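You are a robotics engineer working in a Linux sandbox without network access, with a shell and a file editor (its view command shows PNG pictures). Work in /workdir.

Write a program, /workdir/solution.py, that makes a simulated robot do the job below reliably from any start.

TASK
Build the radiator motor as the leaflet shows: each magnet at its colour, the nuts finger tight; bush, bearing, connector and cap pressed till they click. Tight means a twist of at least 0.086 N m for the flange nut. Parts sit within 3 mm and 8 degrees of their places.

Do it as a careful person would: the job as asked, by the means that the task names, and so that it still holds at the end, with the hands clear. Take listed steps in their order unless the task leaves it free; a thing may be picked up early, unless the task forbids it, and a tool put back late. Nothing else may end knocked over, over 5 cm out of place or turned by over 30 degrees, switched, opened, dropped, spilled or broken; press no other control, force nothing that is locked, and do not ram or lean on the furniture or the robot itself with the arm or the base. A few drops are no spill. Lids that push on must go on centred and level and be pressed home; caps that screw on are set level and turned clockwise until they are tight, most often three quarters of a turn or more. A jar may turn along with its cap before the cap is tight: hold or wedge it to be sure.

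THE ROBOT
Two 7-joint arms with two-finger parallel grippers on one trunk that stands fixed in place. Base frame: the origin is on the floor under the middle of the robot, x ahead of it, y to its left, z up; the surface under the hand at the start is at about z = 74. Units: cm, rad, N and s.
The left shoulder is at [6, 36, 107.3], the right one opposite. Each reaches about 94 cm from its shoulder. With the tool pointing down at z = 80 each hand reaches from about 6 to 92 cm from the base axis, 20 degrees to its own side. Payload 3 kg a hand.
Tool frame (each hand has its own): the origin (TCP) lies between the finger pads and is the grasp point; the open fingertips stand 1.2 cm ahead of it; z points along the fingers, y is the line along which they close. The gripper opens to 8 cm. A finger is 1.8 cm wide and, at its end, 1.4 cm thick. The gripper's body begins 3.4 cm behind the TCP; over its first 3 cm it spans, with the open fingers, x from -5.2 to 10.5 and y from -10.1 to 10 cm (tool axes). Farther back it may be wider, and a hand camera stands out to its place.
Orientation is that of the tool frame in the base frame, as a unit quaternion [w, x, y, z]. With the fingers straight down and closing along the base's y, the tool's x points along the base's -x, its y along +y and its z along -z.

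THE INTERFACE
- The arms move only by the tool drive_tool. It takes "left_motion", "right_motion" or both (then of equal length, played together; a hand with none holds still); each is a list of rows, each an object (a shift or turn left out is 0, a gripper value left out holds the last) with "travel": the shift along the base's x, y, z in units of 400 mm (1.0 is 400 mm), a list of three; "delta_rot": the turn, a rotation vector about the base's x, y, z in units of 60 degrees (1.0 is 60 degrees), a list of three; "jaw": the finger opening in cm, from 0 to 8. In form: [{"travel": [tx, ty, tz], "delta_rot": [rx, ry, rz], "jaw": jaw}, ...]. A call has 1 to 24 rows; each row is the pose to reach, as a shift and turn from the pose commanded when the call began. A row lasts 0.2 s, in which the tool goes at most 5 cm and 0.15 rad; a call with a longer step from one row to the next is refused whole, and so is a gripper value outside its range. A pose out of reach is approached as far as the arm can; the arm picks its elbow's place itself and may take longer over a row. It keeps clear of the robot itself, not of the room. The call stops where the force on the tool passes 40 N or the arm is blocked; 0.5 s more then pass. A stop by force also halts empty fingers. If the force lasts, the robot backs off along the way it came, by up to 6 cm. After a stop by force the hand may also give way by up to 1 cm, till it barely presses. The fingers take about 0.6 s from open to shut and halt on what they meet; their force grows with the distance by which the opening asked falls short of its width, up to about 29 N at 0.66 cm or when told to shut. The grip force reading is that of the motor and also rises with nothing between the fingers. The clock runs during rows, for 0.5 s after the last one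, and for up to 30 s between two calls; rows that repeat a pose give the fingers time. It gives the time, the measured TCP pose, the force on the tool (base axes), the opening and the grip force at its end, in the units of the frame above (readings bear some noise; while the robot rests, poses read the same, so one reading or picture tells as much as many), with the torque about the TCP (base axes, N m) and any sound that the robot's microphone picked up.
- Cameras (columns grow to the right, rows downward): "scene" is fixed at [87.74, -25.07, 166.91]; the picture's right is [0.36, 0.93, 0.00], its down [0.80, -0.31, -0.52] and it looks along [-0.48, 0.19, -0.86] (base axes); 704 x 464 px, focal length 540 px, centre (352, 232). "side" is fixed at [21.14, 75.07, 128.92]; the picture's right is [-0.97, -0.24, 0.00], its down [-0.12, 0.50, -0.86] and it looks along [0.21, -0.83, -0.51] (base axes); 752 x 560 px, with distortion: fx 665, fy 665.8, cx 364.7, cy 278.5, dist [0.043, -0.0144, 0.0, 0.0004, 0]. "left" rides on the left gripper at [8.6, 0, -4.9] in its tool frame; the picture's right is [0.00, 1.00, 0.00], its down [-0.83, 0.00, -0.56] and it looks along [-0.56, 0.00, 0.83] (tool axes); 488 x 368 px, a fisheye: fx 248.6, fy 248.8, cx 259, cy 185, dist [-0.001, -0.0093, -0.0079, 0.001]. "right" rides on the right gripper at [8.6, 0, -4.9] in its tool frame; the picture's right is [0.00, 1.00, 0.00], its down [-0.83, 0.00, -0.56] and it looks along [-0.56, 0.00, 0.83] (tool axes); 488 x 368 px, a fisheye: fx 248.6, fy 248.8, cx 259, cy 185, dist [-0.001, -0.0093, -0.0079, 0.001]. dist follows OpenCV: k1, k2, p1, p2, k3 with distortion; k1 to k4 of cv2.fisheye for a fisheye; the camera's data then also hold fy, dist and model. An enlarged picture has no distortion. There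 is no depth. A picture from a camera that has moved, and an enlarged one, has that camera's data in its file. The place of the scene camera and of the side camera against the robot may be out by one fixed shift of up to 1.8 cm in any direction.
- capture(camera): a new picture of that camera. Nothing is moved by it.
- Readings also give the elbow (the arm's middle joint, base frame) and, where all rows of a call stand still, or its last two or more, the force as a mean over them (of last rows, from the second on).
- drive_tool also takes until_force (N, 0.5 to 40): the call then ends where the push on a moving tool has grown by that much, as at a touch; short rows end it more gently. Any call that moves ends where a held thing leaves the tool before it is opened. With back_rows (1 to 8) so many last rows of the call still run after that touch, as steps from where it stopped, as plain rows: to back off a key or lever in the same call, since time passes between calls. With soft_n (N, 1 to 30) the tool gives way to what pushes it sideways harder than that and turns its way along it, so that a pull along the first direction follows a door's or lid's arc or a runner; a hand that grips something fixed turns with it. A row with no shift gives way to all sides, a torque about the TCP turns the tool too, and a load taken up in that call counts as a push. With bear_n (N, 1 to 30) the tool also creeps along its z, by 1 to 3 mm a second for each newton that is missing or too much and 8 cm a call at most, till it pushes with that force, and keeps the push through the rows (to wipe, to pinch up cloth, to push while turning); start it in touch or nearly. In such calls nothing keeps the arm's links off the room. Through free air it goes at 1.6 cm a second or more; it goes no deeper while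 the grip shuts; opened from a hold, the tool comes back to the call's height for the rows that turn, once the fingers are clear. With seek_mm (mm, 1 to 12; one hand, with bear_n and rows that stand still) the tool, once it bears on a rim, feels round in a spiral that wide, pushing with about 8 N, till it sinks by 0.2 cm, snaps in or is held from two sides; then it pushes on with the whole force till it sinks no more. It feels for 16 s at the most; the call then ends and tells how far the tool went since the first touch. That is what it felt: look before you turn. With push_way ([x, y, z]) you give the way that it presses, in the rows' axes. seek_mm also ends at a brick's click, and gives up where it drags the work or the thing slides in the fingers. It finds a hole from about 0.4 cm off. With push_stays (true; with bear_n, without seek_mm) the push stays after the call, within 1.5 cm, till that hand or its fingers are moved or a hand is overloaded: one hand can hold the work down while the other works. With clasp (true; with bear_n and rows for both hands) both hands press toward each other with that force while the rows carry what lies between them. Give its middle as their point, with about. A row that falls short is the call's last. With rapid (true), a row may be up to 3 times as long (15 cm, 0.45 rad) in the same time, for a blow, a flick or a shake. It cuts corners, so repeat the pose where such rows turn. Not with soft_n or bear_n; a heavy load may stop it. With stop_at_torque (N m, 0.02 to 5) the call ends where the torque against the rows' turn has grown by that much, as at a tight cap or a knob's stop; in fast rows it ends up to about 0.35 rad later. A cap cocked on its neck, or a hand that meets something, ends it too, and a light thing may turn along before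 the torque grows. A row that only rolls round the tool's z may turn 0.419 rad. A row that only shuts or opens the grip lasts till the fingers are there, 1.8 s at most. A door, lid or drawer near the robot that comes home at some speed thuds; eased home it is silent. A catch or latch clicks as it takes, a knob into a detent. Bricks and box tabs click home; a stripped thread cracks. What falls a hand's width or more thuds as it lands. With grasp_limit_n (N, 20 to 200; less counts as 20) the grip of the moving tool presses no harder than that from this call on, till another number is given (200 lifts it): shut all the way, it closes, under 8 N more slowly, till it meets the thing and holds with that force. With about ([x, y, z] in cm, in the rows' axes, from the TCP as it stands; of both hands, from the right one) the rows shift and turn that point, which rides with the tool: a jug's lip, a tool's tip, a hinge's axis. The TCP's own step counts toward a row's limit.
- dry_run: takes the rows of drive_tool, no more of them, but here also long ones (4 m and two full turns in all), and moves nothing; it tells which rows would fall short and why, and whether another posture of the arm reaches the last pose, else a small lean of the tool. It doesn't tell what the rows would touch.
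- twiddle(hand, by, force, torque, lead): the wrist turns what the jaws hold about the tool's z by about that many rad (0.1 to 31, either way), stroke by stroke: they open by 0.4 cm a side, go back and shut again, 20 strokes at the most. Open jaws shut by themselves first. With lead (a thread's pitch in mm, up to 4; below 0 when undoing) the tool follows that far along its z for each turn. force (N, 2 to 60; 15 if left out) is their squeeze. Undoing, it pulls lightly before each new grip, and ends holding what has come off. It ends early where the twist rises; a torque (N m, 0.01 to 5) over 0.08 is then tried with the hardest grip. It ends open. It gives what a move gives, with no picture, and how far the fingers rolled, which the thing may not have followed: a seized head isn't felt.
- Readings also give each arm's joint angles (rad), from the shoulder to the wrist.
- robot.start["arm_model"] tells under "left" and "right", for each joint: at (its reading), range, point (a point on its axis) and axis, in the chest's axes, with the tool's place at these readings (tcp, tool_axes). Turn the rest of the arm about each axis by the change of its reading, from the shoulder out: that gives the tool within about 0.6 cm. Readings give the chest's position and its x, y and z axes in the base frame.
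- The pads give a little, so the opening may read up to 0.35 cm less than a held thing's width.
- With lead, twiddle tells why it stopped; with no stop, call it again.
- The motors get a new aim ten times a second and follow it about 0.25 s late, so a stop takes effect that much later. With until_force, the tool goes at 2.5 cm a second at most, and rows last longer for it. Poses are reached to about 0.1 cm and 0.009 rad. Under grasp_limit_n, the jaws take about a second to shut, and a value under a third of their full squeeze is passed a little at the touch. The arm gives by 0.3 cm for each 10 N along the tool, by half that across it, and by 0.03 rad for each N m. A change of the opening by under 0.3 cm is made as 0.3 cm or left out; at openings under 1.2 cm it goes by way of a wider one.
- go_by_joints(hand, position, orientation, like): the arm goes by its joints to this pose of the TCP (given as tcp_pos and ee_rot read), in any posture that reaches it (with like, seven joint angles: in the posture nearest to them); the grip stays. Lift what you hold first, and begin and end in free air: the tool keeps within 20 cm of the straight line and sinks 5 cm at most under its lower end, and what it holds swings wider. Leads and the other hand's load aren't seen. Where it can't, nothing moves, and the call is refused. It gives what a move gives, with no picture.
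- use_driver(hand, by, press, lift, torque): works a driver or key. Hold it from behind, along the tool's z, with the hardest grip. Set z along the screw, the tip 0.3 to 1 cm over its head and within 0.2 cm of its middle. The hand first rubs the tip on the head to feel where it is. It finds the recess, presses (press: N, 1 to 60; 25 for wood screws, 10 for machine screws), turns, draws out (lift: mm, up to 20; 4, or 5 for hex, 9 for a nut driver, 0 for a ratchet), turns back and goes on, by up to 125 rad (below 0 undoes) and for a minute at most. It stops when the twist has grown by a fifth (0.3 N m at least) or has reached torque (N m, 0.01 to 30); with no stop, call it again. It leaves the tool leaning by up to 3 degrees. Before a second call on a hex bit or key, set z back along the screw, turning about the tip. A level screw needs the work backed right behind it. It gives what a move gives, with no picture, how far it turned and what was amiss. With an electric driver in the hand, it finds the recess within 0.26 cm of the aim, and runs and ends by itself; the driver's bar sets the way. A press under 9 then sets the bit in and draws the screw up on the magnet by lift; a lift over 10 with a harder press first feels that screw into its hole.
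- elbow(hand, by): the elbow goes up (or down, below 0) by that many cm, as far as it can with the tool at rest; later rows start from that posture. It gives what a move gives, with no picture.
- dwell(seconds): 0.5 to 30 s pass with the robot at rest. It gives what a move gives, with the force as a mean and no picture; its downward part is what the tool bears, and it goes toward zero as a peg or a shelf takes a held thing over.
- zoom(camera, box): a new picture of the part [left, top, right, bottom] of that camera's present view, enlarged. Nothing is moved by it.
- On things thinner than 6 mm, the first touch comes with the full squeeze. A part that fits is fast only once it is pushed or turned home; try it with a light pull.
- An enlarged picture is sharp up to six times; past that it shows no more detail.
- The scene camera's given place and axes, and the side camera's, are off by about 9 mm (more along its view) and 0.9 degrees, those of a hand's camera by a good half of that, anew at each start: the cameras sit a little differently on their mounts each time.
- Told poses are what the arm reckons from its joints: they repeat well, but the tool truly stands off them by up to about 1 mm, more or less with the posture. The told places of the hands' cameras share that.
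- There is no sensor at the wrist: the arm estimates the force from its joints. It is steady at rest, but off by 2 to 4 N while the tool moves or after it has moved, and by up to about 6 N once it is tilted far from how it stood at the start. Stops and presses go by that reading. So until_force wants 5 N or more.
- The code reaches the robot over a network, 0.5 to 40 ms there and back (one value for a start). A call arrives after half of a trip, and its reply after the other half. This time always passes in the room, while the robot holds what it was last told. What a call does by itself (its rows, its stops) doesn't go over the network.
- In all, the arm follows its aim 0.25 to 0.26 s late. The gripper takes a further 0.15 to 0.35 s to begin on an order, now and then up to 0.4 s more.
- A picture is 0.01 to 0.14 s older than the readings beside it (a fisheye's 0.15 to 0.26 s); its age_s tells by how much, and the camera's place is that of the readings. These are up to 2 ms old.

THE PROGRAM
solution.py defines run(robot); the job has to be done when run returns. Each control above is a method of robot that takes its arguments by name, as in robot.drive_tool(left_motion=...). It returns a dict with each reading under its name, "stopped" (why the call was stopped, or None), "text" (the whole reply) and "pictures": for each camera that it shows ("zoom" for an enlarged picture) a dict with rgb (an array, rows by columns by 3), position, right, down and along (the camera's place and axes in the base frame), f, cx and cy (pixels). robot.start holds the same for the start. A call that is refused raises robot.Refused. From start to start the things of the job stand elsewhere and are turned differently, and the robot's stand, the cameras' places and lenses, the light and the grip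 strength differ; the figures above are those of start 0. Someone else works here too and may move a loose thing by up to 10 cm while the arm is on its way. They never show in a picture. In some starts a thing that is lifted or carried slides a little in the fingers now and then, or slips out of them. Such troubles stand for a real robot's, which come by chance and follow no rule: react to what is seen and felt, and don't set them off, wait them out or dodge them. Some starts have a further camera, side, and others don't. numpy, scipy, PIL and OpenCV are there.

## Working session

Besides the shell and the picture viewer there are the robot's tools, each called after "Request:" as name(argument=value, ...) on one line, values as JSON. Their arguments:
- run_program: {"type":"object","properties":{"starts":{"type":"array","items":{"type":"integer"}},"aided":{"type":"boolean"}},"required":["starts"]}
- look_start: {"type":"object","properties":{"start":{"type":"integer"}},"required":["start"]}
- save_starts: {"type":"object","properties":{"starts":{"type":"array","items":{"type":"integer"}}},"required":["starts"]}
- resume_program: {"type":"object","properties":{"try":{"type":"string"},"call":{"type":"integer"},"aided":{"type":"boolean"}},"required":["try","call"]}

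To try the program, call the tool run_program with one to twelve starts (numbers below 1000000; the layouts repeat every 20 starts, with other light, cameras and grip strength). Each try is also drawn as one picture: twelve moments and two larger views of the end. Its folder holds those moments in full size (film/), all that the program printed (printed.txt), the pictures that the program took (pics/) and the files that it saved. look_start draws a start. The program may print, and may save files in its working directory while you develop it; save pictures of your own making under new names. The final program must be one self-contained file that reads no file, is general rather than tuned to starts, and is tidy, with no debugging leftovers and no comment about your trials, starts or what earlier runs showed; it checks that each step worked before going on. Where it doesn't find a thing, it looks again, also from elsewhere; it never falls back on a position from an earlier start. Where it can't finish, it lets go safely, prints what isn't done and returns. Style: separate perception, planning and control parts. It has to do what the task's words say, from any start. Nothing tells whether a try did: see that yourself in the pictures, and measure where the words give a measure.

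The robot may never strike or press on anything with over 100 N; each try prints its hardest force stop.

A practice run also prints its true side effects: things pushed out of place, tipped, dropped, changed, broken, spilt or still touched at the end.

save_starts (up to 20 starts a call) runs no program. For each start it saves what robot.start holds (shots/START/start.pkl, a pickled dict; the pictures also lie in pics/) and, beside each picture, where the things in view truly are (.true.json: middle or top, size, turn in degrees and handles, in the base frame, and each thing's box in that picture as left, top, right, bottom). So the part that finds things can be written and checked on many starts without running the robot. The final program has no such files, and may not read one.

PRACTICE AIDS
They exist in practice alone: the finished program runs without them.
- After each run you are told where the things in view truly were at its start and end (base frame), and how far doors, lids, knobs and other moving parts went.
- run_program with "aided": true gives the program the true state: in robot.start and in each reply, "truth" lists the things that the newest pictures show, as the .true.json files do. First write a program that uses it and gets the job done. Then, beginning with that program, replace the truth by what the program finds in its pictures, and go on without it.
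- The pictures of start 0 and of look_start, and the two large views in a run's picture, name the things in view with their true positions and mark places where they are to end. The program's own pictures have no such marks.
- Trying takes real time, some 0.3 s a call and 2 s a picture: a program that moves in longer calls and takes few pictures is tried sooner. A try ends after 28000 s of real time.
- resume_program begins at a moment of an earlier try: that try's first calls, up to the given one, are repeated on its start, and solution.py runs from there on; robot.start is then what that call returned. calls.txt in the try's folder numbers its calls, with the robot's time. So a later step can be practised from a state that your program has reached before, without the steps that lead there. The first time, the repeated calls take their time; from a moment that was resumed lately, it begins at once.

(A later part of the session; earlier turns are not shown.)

```bash
cd /workdir && cat src/g_arm.py
```

```text
# =============================================================================
# Control: one arm
# =============================================================================

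STIFFNESS = 32  # N per cm, along the tool


class Trouble(Exception):
    """A step did not work out."""


class Link:
    """The robot's controls, keeping the newest readings."""

    def __init__(self, robot):
        self.robot, self.readings = robot, robot.start
        self.snaps = 0

    def call(self, control, **arguments):
        try:
            reply = getattr(self.robot, control)(**arguments)
        except self.robot.Refused as refusal:
            raise Trouble(f"{control} was refused: {refusal}") from refusal
        if "left_tcp_pos" in reply:
            self.readings = reply
        self.snaps += bool(re.search("heard:.*(snap|click)", reply["text"]))
        return reply


class Arm:
    """Moves one hand and takes pictures with its camera."""

    def __init__(self, link, side):
        self.link, self.side = link, side
        self.sign = 1 if side == "left" else -1
        self.lens = link.readings["pictures"].get(side) or link.call("capture", camera=side)["pictures"][side]
        chest = pose(link.readings["chest position"], np.transpose(link.readings["chest axes"]))
        self.linkage = Linkage(link.robot.start["arm_model"][side], chest, self.sign)
        self.mount = MOUNT
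        self.offset = np.zeros(3)  # from the told TCP to the one that the camera's told place implies
        self.bias = np.zeros(3)  # from this arm's reckoning to the frame shared by both arms

    def read(self, name):
        return self.link.readings[f"{self.side}_{name}"]

    @property
    def tool(self):
        w, x, y, z = self.read("ee_rot")
        return pose(self.read("tcp_pos") + self.offset + self.bias, Rotation.from_quat([x, y, z, w]).as_matrix())

    @property
    def angles(self):
        return np.array(self.read("joint angles"))

    @property
    def opening(self):
        return self.read("opening")

    @property
    def force(self):
        return np.array(self.read("force"))

    def rows(self, poses, start, jaw=None):
        rows, before = [], np.zeros(3)
        for T in poses:
            twist = turn_of(T[:3, :3] @ start[:3, :3].T)
            before = min((twist, twist - 2 * np.pi * unit(twist)), key=lambda t: np.linalg.norm(t - before))
            rows.append({"travel": ((T - start)[:3, 3] / 40).tolist(), "delta_rot": (before / (60 * DEG)).tolist()})
        return {f"{self.side}_motion": rows if jaw is None else [dict(row, jaw=float(jaw)) for row in rows]}

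    def follow(self, poses, jaw=None, **options):
        """Drives through the poses, one to a row; returns why it was stopped, if it was."""
        start = self.tool
        for first in range(0, len(poses), 24):
            chunk = poses[first:first + 24]
            stopped = self.link.call("drive_tool", **self.rows(chunk, start, jaw), **options)["stopped"]
            if stopped:
                return stopped
            start = chunk[-1]
        return None

    def move(self, *targets, jaw=None):
        """Goes through free air along straight legs and comes to rest at the last target."""
        self.go(path((self.tool,) + targets, self.sign) or [targets[-1]], jaw)

    def go(self, poses, jaw=None):
        """Goes through free air along the poses and comes to rest at the last one."""
        target = poses[-1]
        stopped = self.follow(straight_line(self.tool, poses[0], self.sign, 3.0, 0.1) + poses[1:] + [target], jaw)
        if stopped:
            raise Trouble(f"the {self.side} arm was stopped: {stopped}")
        if self.error(target)[0] > 0.25:
            self.follow(straight_line(self.tool, target, self.sign, 1.0), until_force=10)
        distance, angle = self.error(target)
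        if distance > 1.0 or angle > 0.1:
            raise Trouble(f"the {self.side} arm fell short by {distance:.1f} cm and {angle:.2f} rad")

    def swing(self, tool, posture):
        """Goes by the joints to a tool pose, in the posture nearest to the given one."""
        x, y, z, w = Rotation.from_matrix(tool[:3, :3]).as_quat().tolist()
        self.link.call("go_by_joints", hand=self.side, position=(tool[:3, 3] - self.offset - self.bias).tolist(),
                       orientation=[w, x, y, z], like=posture.tolist())
        note("swung", self.side, self.read("elbow"), self.angles, self.angles - posture, np.round(self.error(tool), 2))

    def unwind(self, angle):
        """Rolls the tool about its z till the last joint is back near that angle."""
        axis = self.linkage.frames(self.angles)[2][6]
        by = 0.85 * (angle - self.angles[6]) * np.sign(axis @ self.tool[:3, 2])
        self.follow([self.tool @ spin(a) for a in np.linspace(0, by, int(abs(by) / 0.25) + 2)[1:]])

    def error(self, target):
        return (np.linalg.norm((target - self.tool)[:3, 3]),
                np.linalg.norm(turn_of(target[:3, :3] @ self.tool[:3, :3].T)))

    def settle(self, target, tolerance=0.035, tries=4):
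        """Works off what is left between the tool and a target close by."""
        for k in range(tries):
            shift = (target - self.tool)[:3, 3]
            twist = turn_of(target[:3, :3] @ self.tool[:3, :3].T)
            if np.hypot(*shift[:2]) < tolerance and abs(shift[2]) < 2 * tolerance and np.linalg.norm(twist) < 0.007:
                break
            self.follow([nudged(self.tool, np.r_[shift, twist] * (0.8 if k else 1.0))])

    def creep(self, shift, speed=1.5, force=8):
        """Moves slowly by shift until something resists; returns whether the whole way was made."""
        start, length = self.tool, np.linalg.norm(shift)
        count = int(np.ceil(length / (0.2 * speed))) or 1
        stopped = self.follow([shifted(start, shift * (k + 1) / count) for k in range(count)], until_force=force)
        return not stopped and (self.tool - start)[:3, 3] @ unit(shift) > length - 0.2

    def press(self, force, **options):
        """Pushes along the fingers with that force for a moment."""
        self.follow([self.tool] * 8, bear_n=force, **options)

    def relieve(self):
        """Takes back the push that is still stored in the arm's give."""
        if self.force[2] > 5:
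            self.follow([shifted(self.tool, (self.force[2] - 3) / STIFFNESS * Z)])

    def grip(self, opening):
        self.follow([self.tool] * 2, jaw=opening)

    def grasp(self, opening):
        """Closes the fingers gently till they meet a part, then at full strength."""
        for limit in (20, 200):
            self.follow([self.tool] * 2, jaw=opening, grasp_limit_n=limit)

    def reaches(self, *targets):
        """Whether the arm could go through these poses from where it stands."""
        poses = []
        for start, target in zip((self.tool,) + targets, targets):
            poses += straight_line(start, target, self.sign, 60, 1.5)
        return "fall short" not in self.link.call("dry_run", **self.rows(poses[:24], self.tool))["text"]

    def look(self, point, half):
        """An enlarged picture that reaches half (cm) to all sides of a point."""
        local = apply(inverse(self.tool @ self.mount), point)
        angle = angle_between(local, Z)
        middle = vec(self.lens["cx"], self.lens["cy"]) + self.lens["f"] * angle * unit(local[:2])
        height, width = self.lens["rgb"].shape[:2]
        reach = np.clip(self.lens["f"] * np.arctan(half / np.linalg.norm(local)), 30, height / 2)
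        middle = np.clip(middle, 12, (width - 12, height - 12))
        box = np.clip(np.r_[middle - reach, middle + reach], 0, (width, height, width, height))
        picture = self.link.call("zoom", camera=self.side, box=box.tolist())["pictures"]["zoom"]
        view = View(picture, self.mount, self.opening, self.bias)
        self.offset += 0.6 * (view.tool - self.tool)[:3, 3]
        return view
```

```bash
cd /workdir && sed -n 1,360p src/h_job.py
```

```text
# =============================================================================
# Control: both arms over the bench
# =============================================================================

# Where a hand is to go, its opening there, how far a held part hangs below it, and the pose it will go on to.
Trip = collections.namedtuple("Trip", "target jaw hang onward", defaults=[None, 0.0, None])


class Crew:
    """The two arms, of which one works over the bench while the other waits at its side."""

    # Until the housing is found, the hands keep high and the wall is taken to stand close by.
    BLIND_HEIGHT, BLIND_ROOM = 104, [(WALL, pose((50, 8, TABLE_HEIGHT)))]

    def __init__(self, robot):
        self.link = Link(robot)
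        self.arms = [Arm(self.link, side) for side in ("left", "right")]
        self.bench = self.busy = None

    @property
    def cruise(self):
        return self.bench.housing[2, 3] + CRUISE if self.bench else self.BLIND_HEIGHT

    def space(self, arm, without=None):
        return Space(self.bench.bodies(without) if self.bench else self.BLIND_ROOM, arm.sign)

    def arms_for(self, point):
        """The arms that may work at a point, the handier first."""
        arms = [arm for arm in self.arms if arm.sign * point[1] > -16]
        return sorted(arms, key=lambda arm: -arm.sign * point[1] - 6 * (arm is self.busy))

    def park(self, arm):
        self.steer(arm, Trip(pose((40, 38 * arm.sign, 104), attitude(0)), WIDE_OPEN))

    def claim(self, arm):
        """Sends the other arm aside."""
        if self.busy not in (None, arm):
            self.park(self.busy)
        self.busy = arm

    def way(self, arm, angles, start, trip, lifts=()):
        """The poses up, the stages across and the poses down for a trip, and the posture at its end; None if barred.

        As a last resort the way across may be one leap of the joints, higher by one of the lifts.
        """
        room = Space(self.bench.bodies() + self.bench.ground(), arm.sign) if self.bench else self.space(arm)
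        beyond = [] if trip.onward is None else path([trip.target, trip.onward], arm.sign)
        opening = max(arm.opening, trip.jaw or 0)
        for lift in (0, *lifts):
            means = arm.linkage.leap if lift else arm.linkage.stages
            legs = route(start, trip.target, opening, self.space(arm), self.cruise + trip.hang + lift)
            if legs:
                up, across, down = legs
                postures = arm.linkage.track(angles, up, room, arm.linkage.leeway(angles, room), 2.1)
                staged = len(postures) > len(up) and means(postures[-1], across, down + beyond, room)
                if staged:
                    note_leap(lift, arm, trip.target)
                    return up, staged[0], down, staged[1]
        note("no way", arm.side, start[:3, 3], trip.target[:3, 3], wrist_angles(trip.target, arm.sign) / DEG, angles)
        return None

    def reaches(self, arm, *trips):
        """Whether an arm can make these trips in turn."""
        angles, ends = arm.angles, [trip.target if trip.onward is None else trip.onward for trip in trips]
        for start, trip in zip([arm.tool] + ends, trips):
            way = self.way(arm, angles, start, trip)
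            if way is None:
                return False
            angles = way[-1]
        return arm.reaches(*ends)

    def travel(self, arm, trip):
        self.claim(arm)
        self.steer(arm, trip)

    def steer(self, arm, trip):
        """Makes a trip; the way across is planned anew from the posture in which the arm gets to its height."""
        for _ in range(2):
            way = self.way(arm, arm.angles, arm.tool, trip, (5, 12))
            if way is None:
                raise Trouble(f"there is no free way for the {arm.side} hand")
            up, stages, down, foreseen = way
            if not up or arm.error(up[-1])[0] < 1:
                break
            arm.go(up)
        for postures, poses in stages:
            for posture in postures:
                arm.swing(poses[0], posture)
            if len(poses) > 1 or trip.jaw is not None and abs(trip.jaw - arm.opening) > 0.3:
                arm.go(poses, trip.jaw)
        if down:
            arm.go(down)
        note_drift(arm, foreseen, trip.onward)


class Scout:
    """Goes and looks: at the bench, at loose parts and at the motor."""

    # Middles, in the housing's frame, of the patches in which the bench is searched.
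    PATCHES = ((-12, 8), (14, 8), (14, 36), (-12, 36), (-12, -18), (17, -18), (17, -45), (-12, -45))

    def __init__(self, crew):
        self.crew = crew
        self.red_marks = None
        self.puzzles = []  # places of things that stood out but were not recognised

    @property
    def bench(self):
        return self.crew.bench

    def survey(self):
        """Finds the housing and the leaflet, calibrates both cameras and lists the loose parts."""
        crew = self.crew
        left, right = crew.arms
        crew.park(right)
        crew.park(left)
        (left_pose, left_views), (right_pose, right_views) = map(self.calibrate, crew.arms)
        left.bias = (right_pose - left_pose)[:3, 3]
        for view in left_views:
            view.tool = shifted(view.tool, left.bias)
            view.set_mount(left.mount)
        housing = pose(right_pose[:3, 3], turn(heading(left_pose[:3, 0] + right_pose[:3, 0]) * Z))
        crew.bench = Bench(housing, find_leaflet([left_views[0], right_views[0]], housing).pose)
        self.red_marks = red_marks(left_views[1:] + right_views[1:], housing)
        note("bench", show(housing), show(crew.bench.leaflet), left.bias, self.red_marks)
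        self.sweep(self.PATCHES[4:] + self.PATCHES[:4], 33)

    def overview(self, arm):
        """A wide view of the bench and the housing's rough pose in it."""
        for x, y, height in ((50, 0, 41), (46, 10, 38), (46, -10, 38), (42, 0, 45)):
            point = vec(x, y, TABLE_HEIGHT + MAT_HEIGHT)
            self.crew.travel(arm, Trip(viewpoint(point, height, 0, 26 * DEG, CAMERA_LEAN - 26 * DEG)))
            view = arm.look(point, 30)
            housing = find_housing(view, point[2])
            if housing is not None:
                return view, housing
        raise Trouble("the housing was not found")

    def calibrate(self, arm):
        """Sets the arm's camera mount; returns the housing's pose as that arm reckons it, and the views."""
        overview, housing = self.overview(arm)
        if self.bench is None:
            self.crew.bench = Bench(housing, find_leaflet([overview], housing).pose)
        for offset in (0, 15, -15):
            middle, views = apply(housing, 3 * Z), []
            for yaw, lean, distance in ((0, 34, 26), (-45, 5, 22), (45, -5, 22), (135, 5, 22)):
                tool = viewpoint(middle, distance, arm.sign * (offset - yaw) * DEG, lean * DEG)
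                self.crew.travel(arm, Trip(tool, WIDE_OPEN))
                views.append(arm.look(middle, 8.5))
            arm.mount, housing, match = calibrate(views, housing)
            note("calibrated", arm.side, show(housing), round(match, 2))
            if match > 0.45:
                housing[2, 3] = self.feel_level(arm, housing)
                arm.mount, housing, match = calibrate(views, housing, 0.02)
                note("recalibrated", arm.side, show(housing), round(match, 2), show(inverse(MOUNT) @ arm.mount))
                overview.set_mount(arm.mount)
                return housing, [overview] + views
        raise Trouble(f"the {arm.side} camera could not be calibrated")

    def feel_level(self, arm, housing):
        """The mat's height in the arm's reckoning, from a light touch of the fingertips on the housing's rim."""
        tool = pose(apply(housing, (-4.96, 0, RIM + TIP)), attitude(0))
        self.crew.travel(arm, Trip(shifted(tool, 1.5 * Z), 0))
        touched = not arm.creep(-2.4 * Z, 0.8, 6)
        if touched:
            arm.press(7)
        error = (arm.tool - tool)[2, 3]
        note("felt", touched, error, arm.force)
        arm.move(shifted(tool, 3 * Z))
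        return housing[2, 3] + (error if touched and abs(error) < 0.6 else 0)

    def go_over(self, arm, point, distance, yaw=None, without=None):
        """Takes the camera to where it looks down on a point."""
        yaw = heading(point - SHOULDERS[arm.sign]) - arm.sign * 0.3 if yaw is None else yaw
        self.crew.claim(arm)
        for parked in (False, True):
            if parked:
                self.crew.park(arm)
            tools = lookouts(point, distance, yaw, self.crew.space(arm, without), self.crew.cruise - 1.5)
            for tool in itertools.islice(tools, 12):
                if self.crew.reaches(arm, Trip(tool, WIDE_OPEN)):
                    return self.crew.travel(arm, Trip(tool, WIDE_OPEN))
        raise Trouble(f"the {arm.side} camera cannot get a view")

    def explore(self, arm, point, half, name=None):
        """Brings the list of things round a point up to date; returns the new ones.

        With a name, it looks no further than the close neighbours once such a part is found.
        """
        bench, tried = self.bench, []
        for thing in bench.loose:
            thing.views = []
        scan = Scan(arm.look(point, half), bench)
        for thing in scan.missing(bench.loose):
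            note("gone", thing.name, thing.middle)
            bench.loose.remove(thing)
        found = scan.recognise(scan.zone(point, 1.3 * half), LOOKS[:2])
        bench.loose += found
        while len(tried) < 16:
            within = 6 if any(thing.name == name for thing in found) else 1.5 * half
            blobs = ranked((-flat_distance(place, point), place, reach) for place, reach in scan.blobs()
                           if all(flat_distance(place, other) > 1 for other in tried))
            if not blobs or -blobs[0][0] > within:
                break
            _, place, reach = blobs[0]
            tried.append(place)
            close = Scan(arm.look(place, np.clip(reach + 1.8, 3.3, 10)), bench)
            close.hide([(thing.shape, thing.pose) for thing in bench.loose], 0.3)
            things = close.recognise(close.zone(place, reach + 0.7))
            scan.hide([(thing.shape, thing.pose) for thing in things], 0.4)
            found += things
            bench.loose += things
            self.puzzles = [other for other in self.puzzles if flat_distance(other, place) > 2]
            if not things:
                note("puzzle", place, round(reach, 1))
                self.puzzles.append(place)
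        note("found", *[f"{t.name} {t.middle.round(1)} t{t.tilt / DEG:.0f} {t.score:.2f};" for t in found])
        return found

    def sweep(self, patches, distance, name=None, yaw=None):
        """Explores patches of the bench, till a part of that name is known."""
        for x, y in patches:
            point = apply(self.bench.housing, (x, y, 0))
            arm = self.crew.arms_for(point)[0]
            try:
                self.go_over(arm, point, distance, yaw)
                self.explore(arm, point, 0.53 * distance)
            except Trouble as trouble:
                print(f"A patch of the bench was left out: {trouble}.")
            if any(thing.name == name for thing in self.bench.loose):
                return

    def find(self, name):
        """The known parts of a name; if there is none, the bench is searched again, from other places too."""
        grid = [(x, y) for y in range(-50, 50, 16) for x in (-15, 1, 21) if x < 10 or abs(y) > 15]
        for patches, distance, yaw in (([], 0, None), (self.PATCHES, 31, 0.5), ([], 0, -0.5), (grid, 21, None)):
            parts = [thing for thing in self.bench.loose if thing.name == name]
            if not parts:
                note("searching", name, len(self.puzzles))
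                puzzles = [self.bench.local(place)[:2] for place in self.puzzles[::-1][:12]]
                self.sweep(patches or puzzles, distance or 20, name, yaw)
                parts = [thing for thing in self.bench.loose if thing.name == name]
            if parts:
                return parts
        raise Trouble(f"no {name} was found")

    def inspect(self, arm, thing, yaw):
        """Looks for a thing afresh from close above; returns it as it lies now, or None if it is not there."""
        try:
            self.go_over(arm, thing.middle, 20 + 1.3 * max(thing.shape.radius - 3, 0), yaw, thing)
        finally:
            self.bench.loose.remove(thing)
        found = self.explore(arm, thing.middle, 13, thing.name)
        near = ranked((5 - flat_distance(other.middle, thing.middle), other) for other in found if other.name == thing.name)
        if not near or near[0][0] < 0:
            return None
        thing = near[0][1]
        if thing.name not in LOOKS[-1][1]:
            thing.views = [arm.look(thing.middle, thing.shape.radius + 1.5)]
            others = self.bench.near(thing.middle, 10, thing)
            thing.pose = locate(thing.views, thing.kind, thing.middle, 0.7, self.bench, others, thing.pose).pose
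        note("top", thing.name, show(thing.pose), round(thing.tilt / DEG))
        return thing

    def confirm(self, arm, thing):
        """Refines a thing's pose with a slanting view from the waiting hand; returns whether it held."""
        views = thing.views[:1] + [arm.look(thing.middle, thing.shape.radius + 1)]
        others = self.bench.near(thing.middle, 10, thing)
        if self.bench.on_motor(thing):
            found = fit_perched(views, thing.kind, thing.pose, others)
        else:
            found = locate(views, thing.kind, thing.middle, 0.5, self.bench, others, thing.pose)
        change = inverse(thing.pose) @ found.pose
        note("two", thing.name, show(found.pose), show(change), round(found.match, 2))
        if found.match < 0.3:
            raise Trouble(f"the {thing.name} is not where it was")
        thing.pose = found.pose
        return np.linalg.norm(change[:3, 3]) < 0.8 and np.linalg.norm(turn_of(change[:3, :3])) < 12 * DEG

    def see_held(self, hold):
        """Updates the pose of a part in the hand."""
        arm, shape = hold.arm, hold.thing.shape
        middle = apply(hold.pose, shape.middle)
        view = arm.look(middle, shape.radius + 0.8)
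        found = fit_held(view, shape, hold.inside, self.bench.near(middle, 8))
        inside = inverse(view.tool) @ found.pose
        note("held", (inside - hold.inside)[:3, 3], show(inside @ inverse(hold.inside))[3:], round(found.match, 2))
        if found.match < 0.25:
            raise Trouble(f"the {hold.thing.name} is not seen in the hand")
        hold.inside = inside

    def see_motor(self, arm, shape, T):
        """A view of the motor, which a part at T may hide, and the housing's pose in it."""
        view = arm.look(apply(self.bench.housing, 4 * Z), 8.5)
        found = fit_motor(view, self.bench, [(shape, T)])
        note("motor", show(inverse(self.bench.housing) @ found.pose), round(found.match, 2))
        return view, found.pose if found.match > 0.25 else self.bench.housing

    def check(self, arm, name, seat):
        """Whether a part that was let go sits in its seat; if not, it is listed as loose again."""
        bench, thing = self.bench, Thing(name, self.bench.housing @ seat)
        view, housing = self.see_motor(arm, thing.shape, thing.pose)
        others = [(bench.motor(), housing)]
        found = fit_seated(view, thing.kind, housing @ seat, others)
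        note("CHECK", name, show(inverse(housing @ seat) @ found.pose), round(found.match, 2))
        if not sits(found, housing @ seat):
            self.go_over(arm, thing.middle, 20, wrist_angles(arm.tool, arm.sign)[0] + np.pi / 2)
            thing.views = [arm.look(thing.middle, thing.shape.radius + 2), view]
            found = fit_perched(thing.views, thing.kind, found.pose, others)
            note("CHECK2", name, show(inverse(housing @ seat) @ found.pose), round(found.match, 2))
        if sits(found, housing @ seat):
            return True
        if found.match > 0.3:
            thing.pose = found.pose
            bench.loose.append(thing)
        return False


# =============================================================================
# Control: handling parts
# =============================================================================

def trip_down(tool, height, thing, inside):
    """The trip that brings a held thing to that height over the tool pose at which it is to be let go."""
    hang = max(apply(inside, thing.shape.points)[:, 2].max() - TIP, 0)
    return Trip(shifted(tool, height * Z), None, hang, tool)


class Hold:
    """A part in a hand, with its pose in the tool frame."""

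    def __init__(self, arm, thing, grip):
        self.arm, self.thing, self.grip = arm, thing, grip
        self.inside = inverse(arm.tool) @ thing.pose

    @property
    def pose(self):
        return self.arm.tool @ self.inside

    @property
    def intact(self):
        least = self.grip.shut + 0.12 if self.thing.kind in SOFT else max(self.grip.width - 0.45, 0.15)
        return least < self.arm.opening < self.grip.width + 0.25

    def tool_for(self, T):
        return T @ inverse(self.inside)


class Handler:
    """Takes parts, sets them upright where needed, and lets them go."""

    def __init__(self, crew, scout):
        self.crew, self.scout = crew, scout
        self.hold = None
        self.tried = []  # tool poses at which taking the part in hand has failed

    @property
    def bench(self):
```

```bash
cd /workdir && sed -n 360,700p src/h_job.py
```

```text
    def bench(self):
        return self.crew.bench

    def fetch(self, name, seats):
        """Takes a part of that name with a grip in which it can go to one of the seats."""
        thing, failures, self.tried = None, 0, []
        for _ in range(30):
            candidates, tool = [thing] if thing else self.scout.find(name), None
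            try:
                if thing is None:
                    arm, thing = self.single_out(candidates, seats)
                    if thing is None:
                        continue
                arm, grip, set_down = self.plan(arm, thing, seats)
                if grip is None:
                    self.shove(arm, thing)
                    thing = None
                    continue
                tool = thing.pose @ grip.tool
                if self.approach(arm, thing, grip):
                    self.take(arm, thing, grip)
                    if set_down is None:
                        return self.hold
                    self.put_down(set_down)
                    thing = None
            except Trouble as trouble:
                print(f"The {name} has to be taken again: {trouble}.")
                self.recover()
                thing, failures = None, failures + 1
                self.tried += [] if tool is None else [tool]
                if failures > 8:
                    break
        raise Trouble(f"the {name} could not be taken")

    def single_out(self, things, seats):
        """The arm and the part to go for, seen afresh; the part is None if it has gone from its place."""
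        middle = self.bench.housing[:3, 3]
        options = []
        for thing in things:
            for rank, arm in enumerate(self.crew.arms_for(thing.middle)):
                grips = Planner(self.bench, thing, arm.sign).direct_grips(seats)
                yaw = wrist_angles(thing.pose @ grips[0][1].tool, arm.sign)[0] if grips else None
                options.append((100 * bool(grips) - 15 * rank - flat_distance(thing.middle, middle), arm, thing, yaw))
        _, arm, thing, yaw = ranked(options)[0]
        if self.bench.on_motor(thing):
            return self.crew.busy, thing
        return arm, self.scout.inspect(arm, thing, yaw)

    def plan(self, first, thing, seats):
        """The arm and its grip, if there is one, and the tool's pose for setting down a part that cannot go straight on."""
        arms = [first] + [arm for arm in self.crew.arms_for(thing.middle) if arm is not first]
        for shunned, arm in itertools.product((self.tried, []) if self.tried else ([],), arms):
            planner = Planner(self.bench, thing, arm.sign)
            for _, grip in unlike(planner.direct_grips(seats), thing, shunned)[:4]:
                if self.crew.reaches(arm, self.trip_to_grip(arm, thing, grip)):
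                    return arm, grip, None
            for merit, grip, lean, height in unlike(planner.tipping_grips(), thing, shunned)[:20]:
                there = self.trip_to_grip(arm, thing, grip)
                if not self.crew.reaches(arm, there):
                    continue
                for tool in itertools.islice(planner.set_downs(grip, lean, height), 16):
                    back = trip_down(tool, 1.5, thing, inverse(grip.tool))
                    if planner.prospect(tool @ inverse(grip.tool), seats) and self.crew.reaches(arm, there, back):
                        note("stand up", round(merit, 2), round(grip.width, 2), wrist_angles(thing.pose @ grip.tool, arm.sign) / DEG, tool[:3, 3], wrist_angles(tool, arm.sign) / DEG)
                        return arm, grip, tool
        return first, None, None

    def shove(self, arm, thing):
        """Pushes a part aside with the shut fingers."""
        for _, first, last in [] if self.bench.on_motor(thing) else Planner(self.bench, thing, arm.sign).shoves()[:12]:
            trip = Trip(first @ pose(-3.5 * Z), 0, onward=first)
            if self.crew.reaches(arm, trip):
                self.crew.travel(arm, trip)
                if arm.creep((first - arm.tool)[:3, 3], 2.0):
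                    arm.creep((last - first)[:3, 3], 2.0)
                    thing.pose = shifted(thing.pose, 0.8 * (arm.tool - first)[:3, 3])
                    arm.move(shifted(arm.tool, 0.1 * (first - last)[:3, 3]))
                note("shoved", thing.name, first[:3, 3], arm.tool[:3, 3], arm.force)
                return arm.move(arm.tool @ pose(-3.5 * Z))
        raise Trouble("there is no room for the fingers")

    def trip_to_grip(self, arm, thing, grip):
        """The trip that ends just short of a grip, with the fingers wide enough apart to let the part be seen."""
        tool, wide = thing.pose @ grip.tool, max(grip.opened, min(2 * thing.shape.radius, 4))
        waiting = tool @ pose(-3.5 * Z)
        return Trip(waiting, wide if self.crew.space(arm).room(waiting, wide) > 0.3 else grip.opened, onward=tool)

    def approach(self, arm, thing, grip):
        """Brings the hand just short of a grip; returns whether the part proves to lie so that the grip holds good."""
        self.crew.travel(arm, self.trip_to_grip(arm, thing, grip))
        planner = Planner(self.bench, thing, arm.sign)
        return self.scout.confirm(arm, thing) and planner.fits(thing.pose @ grip.tool, grip.opened)

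    def take(self, arm, thing, grip):
        tool = thing.pose @ grip.tool
        clear = min(TIP - apply(inverse(grip.tool), thing.shape.points)[:, 2].min() + 0.4, 3)
        arm.move(tool @ pose(-clear * Z), jaw=grip.opened)
        arm.settle(tool @ pose(-clear * Z), 0.06, 2)
        if not arm.creep((tool - arm.tool)[:3, 3], 1.3):
            short = -(inverse(tool) @ arm.tool)[2, 3]
            note("blocked", (inverse(tool) @ arm.tool)[:3, 3], arm.force)
            if short > 0.22:
                arm.move(tool @ pose(-3.5 * Z))
                raise Trouble("the fingers met something on their way down")
            tool = tool @ pose(-(max(short, 0) + 0.08) * Z)
        arm.settle(tool, 0.05, 2)
        note("at grasp", (inverse(tool) @ arm.tool)[:3, 3], arm.force, wrist_angles(tool, arm.sign) / DEG)
        hold = Hold(arm, thing, grip)
        arm.grasp(grip.shut)
        note("shut", arm.opening, arm.read("grasp_force"), arm.force)
        if not hold.intact:
            arm.grip(grip.opened)
            arm.move(tool @ pose(-3.5 * Z))
            raise Trouble("the fingers did not close on it as planned")
        self.bench.loose.remove(thing)
        self.hold = hold

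    def let_go(self, back):
        """Takes the load off the hand, opens it and draws it back along the fingers."""
        hold, self.hold = self.hold, None
        hold.arm.relieve()
        hold.arm.grip(hold.grip.opened)
        hold.arm.move(hold.arm.tool @ pose(-back * Z))

    def put_down(self, tool):
        hold = self.hold
        self.crew.travel(hold.arm, trip_down(tool, 1.5, hold.thing, hold.inside))
        self.lower(tool)

    def lower(self, tool):
        """Lets go of the held part at a tool pose just below, or where it comes to rest on the way."""
        hold = self.hold
        hold.arm.creep((tool - hold.arm.tool)[:3, 3], 1.2, 7)
        note("put down", (hold.arm.tool - tool)[:3, 3], hold.arm.force)
        hold.thing.pose = hold.pose
        self.bench.loose.append(hold.thing)
        self.let_go(3.5)

    def recover(self):
        """Frees the hand after a mishap: a part still held is set down, one that fell is looked for below."""
        hold = self.hold
        if hold is None:
            return
        arm, thing = hold.arm, hold.thing
        if hold.intact:
            planner = Planner(self.bench, thing, arm.sign)
            grip = Grip(inverse(hold.inside), hold.grip.width)
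            merit, *release = planner.release(hold.inside, release_leans(grip.width))
            for tool in itertools.islice(planner.set_downs(grip, *release), 16) if merit is not None else ():
                if self.crew.reaches(arm, trip_down(tool, 1.5, thing, hold.inside)):
                    return self.put_down(tool)
            lowest = apply(hold.pose, thing.shape.points)[:, 2].min()
            return self.lower(shifted(arm.tool, (self.bench.level(arm.tool[:3, 3]) - lowest) * Z))
        self.hold = None
        thing.pose = pose((*hold.pose[:2, 3], self.bench.housing[2, 3]))
        self.bench.loose.append(thing)


# =============================================================================
# Control: building the motor
# =============================================================================

class Builder:
    """Works through the leaflet."""

    # Offsets along the tool's x and y to try in turn; the camera judges a held part less well along x.
    PROBES = ((0, 0), (0, 0), (0.12, 0), (-0.12, 0), (0, 0.12), (0, -0.12), (0.24, 0), (-0.24, 0))
    TWISTS = (0.13, 0.15)  # N m, to run a nut down and to make sure of it
    THREAD_PITCH = 0.1

    def __init__(self, robot):
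        self.crew = Crew(robot)
        self.scout = Scout(self.crew)
        self.handler = Handler(self.crew, self.scout)
        self.steps = leaflet_steps(QUARTERS[:2])

    @property
    def bench(self):
        return self.crew.bench

    def build(self):
        self.scout.survey()
        self.steps = leaflet_steps(self.scout.red_marks)
        for name, seats in self.steps:
            while seats:
                self.add(name, seats)
                print(f"Fitted: {name}.")

    def left_over(self):
        return [f"{len(seats)} x {name}" for name, seats in self.steps if seats]

    def withdraw(self):
        """Sets down what is still held and takes the hands clear."""
        try:
            self.handler.recover()
            if self.crew.busy:
                self.crew.park(self.crew.busy)
        except Trouble as trouble:
            print(f"The hand could not be taken all the way back: {trouble}.")

    def add(self, name, seats):
        """Builds a part into one of the seats, and strikes that seat from the list."""
        for _ in range(6):
            hold = self.handler.fetch(name, seats)
            try:
                seat, index = self.offer(hold, seats)
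                self.fasten(hold, seat)
                if self.scout.check(hold.arm, name, seat):
                    self.bench.built.append(Thing(name, seat))
                    del seats[index]
                    return
                print(f"The {name} does not sit right yet.")
            except Trouble as trouble:
                print(f"The {name} did not go in: {trouble}.")
                self.handler.recover()
        raise Trouble(f"the {name} would not go in")

    def offer(self, hold, seats):
        """Carries the held part to the motor; returns its seat and that seat's index."""
        seatings = Planner(self.bench, hold.thing, hold.arm.sign).seatings(seats, hold.grip)
        way = WAYS[hold.thing.kind]
        for _, seat, index in seatings[:16]:
            tool = hold.tool_for(shifted(self.bench.housing @ seat, way.release * Z))
            trip = trip_down(tool, way.entry + 1.2 - way.release, hold.thing, hold.inside)
            if self.crew.reaches(hold.arm, trip):
                self.crew.travel(hold.arm, trip)
                return seat, index
        raise Trouble("the hand has no room at the seat")

    def fasten(self, hold, seat):
        """Lowers the held part into its seat, makes it fast there and leaves the hand above it."""
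        arm, kind, link = hold.arm, hold.thing.kind, self.crew.link
        snaps = link.snaps
        seated = self.engage(hold, seat)
        if kind in SNAP_FITS:
            for force in (12, 21, 28):
                arm.press(force)
                note("press", force, (hold.pose - seated)[:3, 3], arm.force, link.snaps - snaps)
                if link.snaps > snaps:
                    break
        if kind == "nut":
            self.tighten(hold, seated)
        else:
            self.handler.let_go(4.5)
        if kind in SNAP_FITS and link.snaps == snaps:
            self.push_home(arm, hold.thing, seated, snaps)

    def engage(self, hold, seat):
        """Lowers the held part till it has entered its seat; returns the seat's pose as this arm sees it."""
        arm, way = hold.arm, WAYS[hold.thing.kind]
        for k, (x, y) in enumerate(self.PROBES):
            if k < 2 or not hold.intact:
                self.scout.see_held(hold)
                seated = self.scout.see_motor(arm, hold.thing.shape, hold.pose)[1] @ seat
            lowest = shifted(hold.tool_for(self.bench.housing @ seat), way.release * Z)
            if self.crew.space(arm).room(lowest, hold.grip.width) < -0.1:
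                raise Trouble("it has slid too far in the fingers")
            tool = hold.tool_for(seated) @ pose((x, y, 0))
            arm.settle(shifted(tool, (way.entry + 0.25) * Z))
            arm.creep(((tool - arm.tool)[2, 3] + way.release - 0.08) * Z, 1.0 if way.entry > 2 else 0.6)
            height = (arm.tool - tool)[2, 3]
            note("down", k, (arm.tool - tool)[:3, 3], arm.force, arm.opening)
            if height < way.engaged:
                return seated
            arm.move(shifted(tool, (way.entry + 0.6) * Z))
        raise Trouble("it stays on the edge of its seat")

    def push_home(self, arm, thing, seated, snaps):
        """Presses on a part with the fingertips till it clicks."""
        tool = pose(apply(seated, (thing.shape.points[:, 2].max() + TIP) * Z), attitude(wrist_angles(arm.tool, arm.sign)[0]))
        arm.move(shifted(tool, 3 * Z), jaw=1.3 if thing.kind == "bearing" else 0)
        arm.move(shifted(tool, 1.3 * Z))
        arm.creep(-1.4 * Z, 0.8)
        arm.press(20)
        arm.press(30)
        if self.crew.link.snaps == snaps:
            arm.creep(-0.25 * Z, 0.5, 12)
        note("pushed", (arm.tool - tool)[:3, 3], arm.force, self.crew.link.snaps - snaps)
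        arm.relieve()
        arm.move(shifted(tool, 4 * Z))
        arm.grip(5)

    def tighten(self, hold, seated):
        """Runs the nut down its stud with the fingers till it is tight; a nut that jams on the way is eased back."""
        arm = hold.arm
        self.handler.hold = None
        arm.relieve()
        arm.grip(hold.grip.opened)
        height, tight, wrist_roll = (hold.pose - seated)[2, 3], False, arm.angles[6]
        for _ in range(6):
            height, stopped = self.turn_nut(arm, seated, height, 25, self.TWISTS[0])
            if stopped and height > 0.3:
                height, _ = self.turn_nut(arm, seated, height, -4, self.TWISTS[1])
            elif stopped:
                self.turn_nut(arm, seated, height, 2, self.TWISTS[1])
                tight = True
                break
        arm.move(shifted(arm.tool, 4.5 * Z))
        arm.unwind(wrist_roll)
        if not tight:
            print("A nut could not be felt to go tight.")

    def turn_nut(self, arm, seated, height, by, twist):
        """Turns a nut that stands that high over its seat; returns its new height and whether the twist rose."""
        place = apply(seated, (GRIPS["nut"][0].tool[2, 3] + max(height, 0.1)) * Z)
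        arm.settle(pose(place, attitude(wrist_angles(arm.tool, arm.sign)[0])))
        reply = self.crew.link.call("twiddle", hand=arm.side, by=by, force=15, torque=twist,
                                    lead=np.sign(by) * 10 * self.THREAD_PITCH)
        height -= np.sign(by) * self.THREAD_PITCH * abs(reply["fingers rolled"]) / (2 * np.pi)
        note("twiddle", twist, round(height, 2), (arm.tool - seated)[:3, 3], extra(reply))
        if by < 0:
            arm.grip(GRIPS["nut"][0].opened)
        return height, "twist" in (reply["stopped"] or "")


def run(robot):
    builder = Builder(robot)
    try:
        builder.build()
    except Trouble as trouble:
        print(f"Stopped, as {trouble}. Not fitted: {', '.join(builder.left_over())}.")
    builder.withdraw()
```

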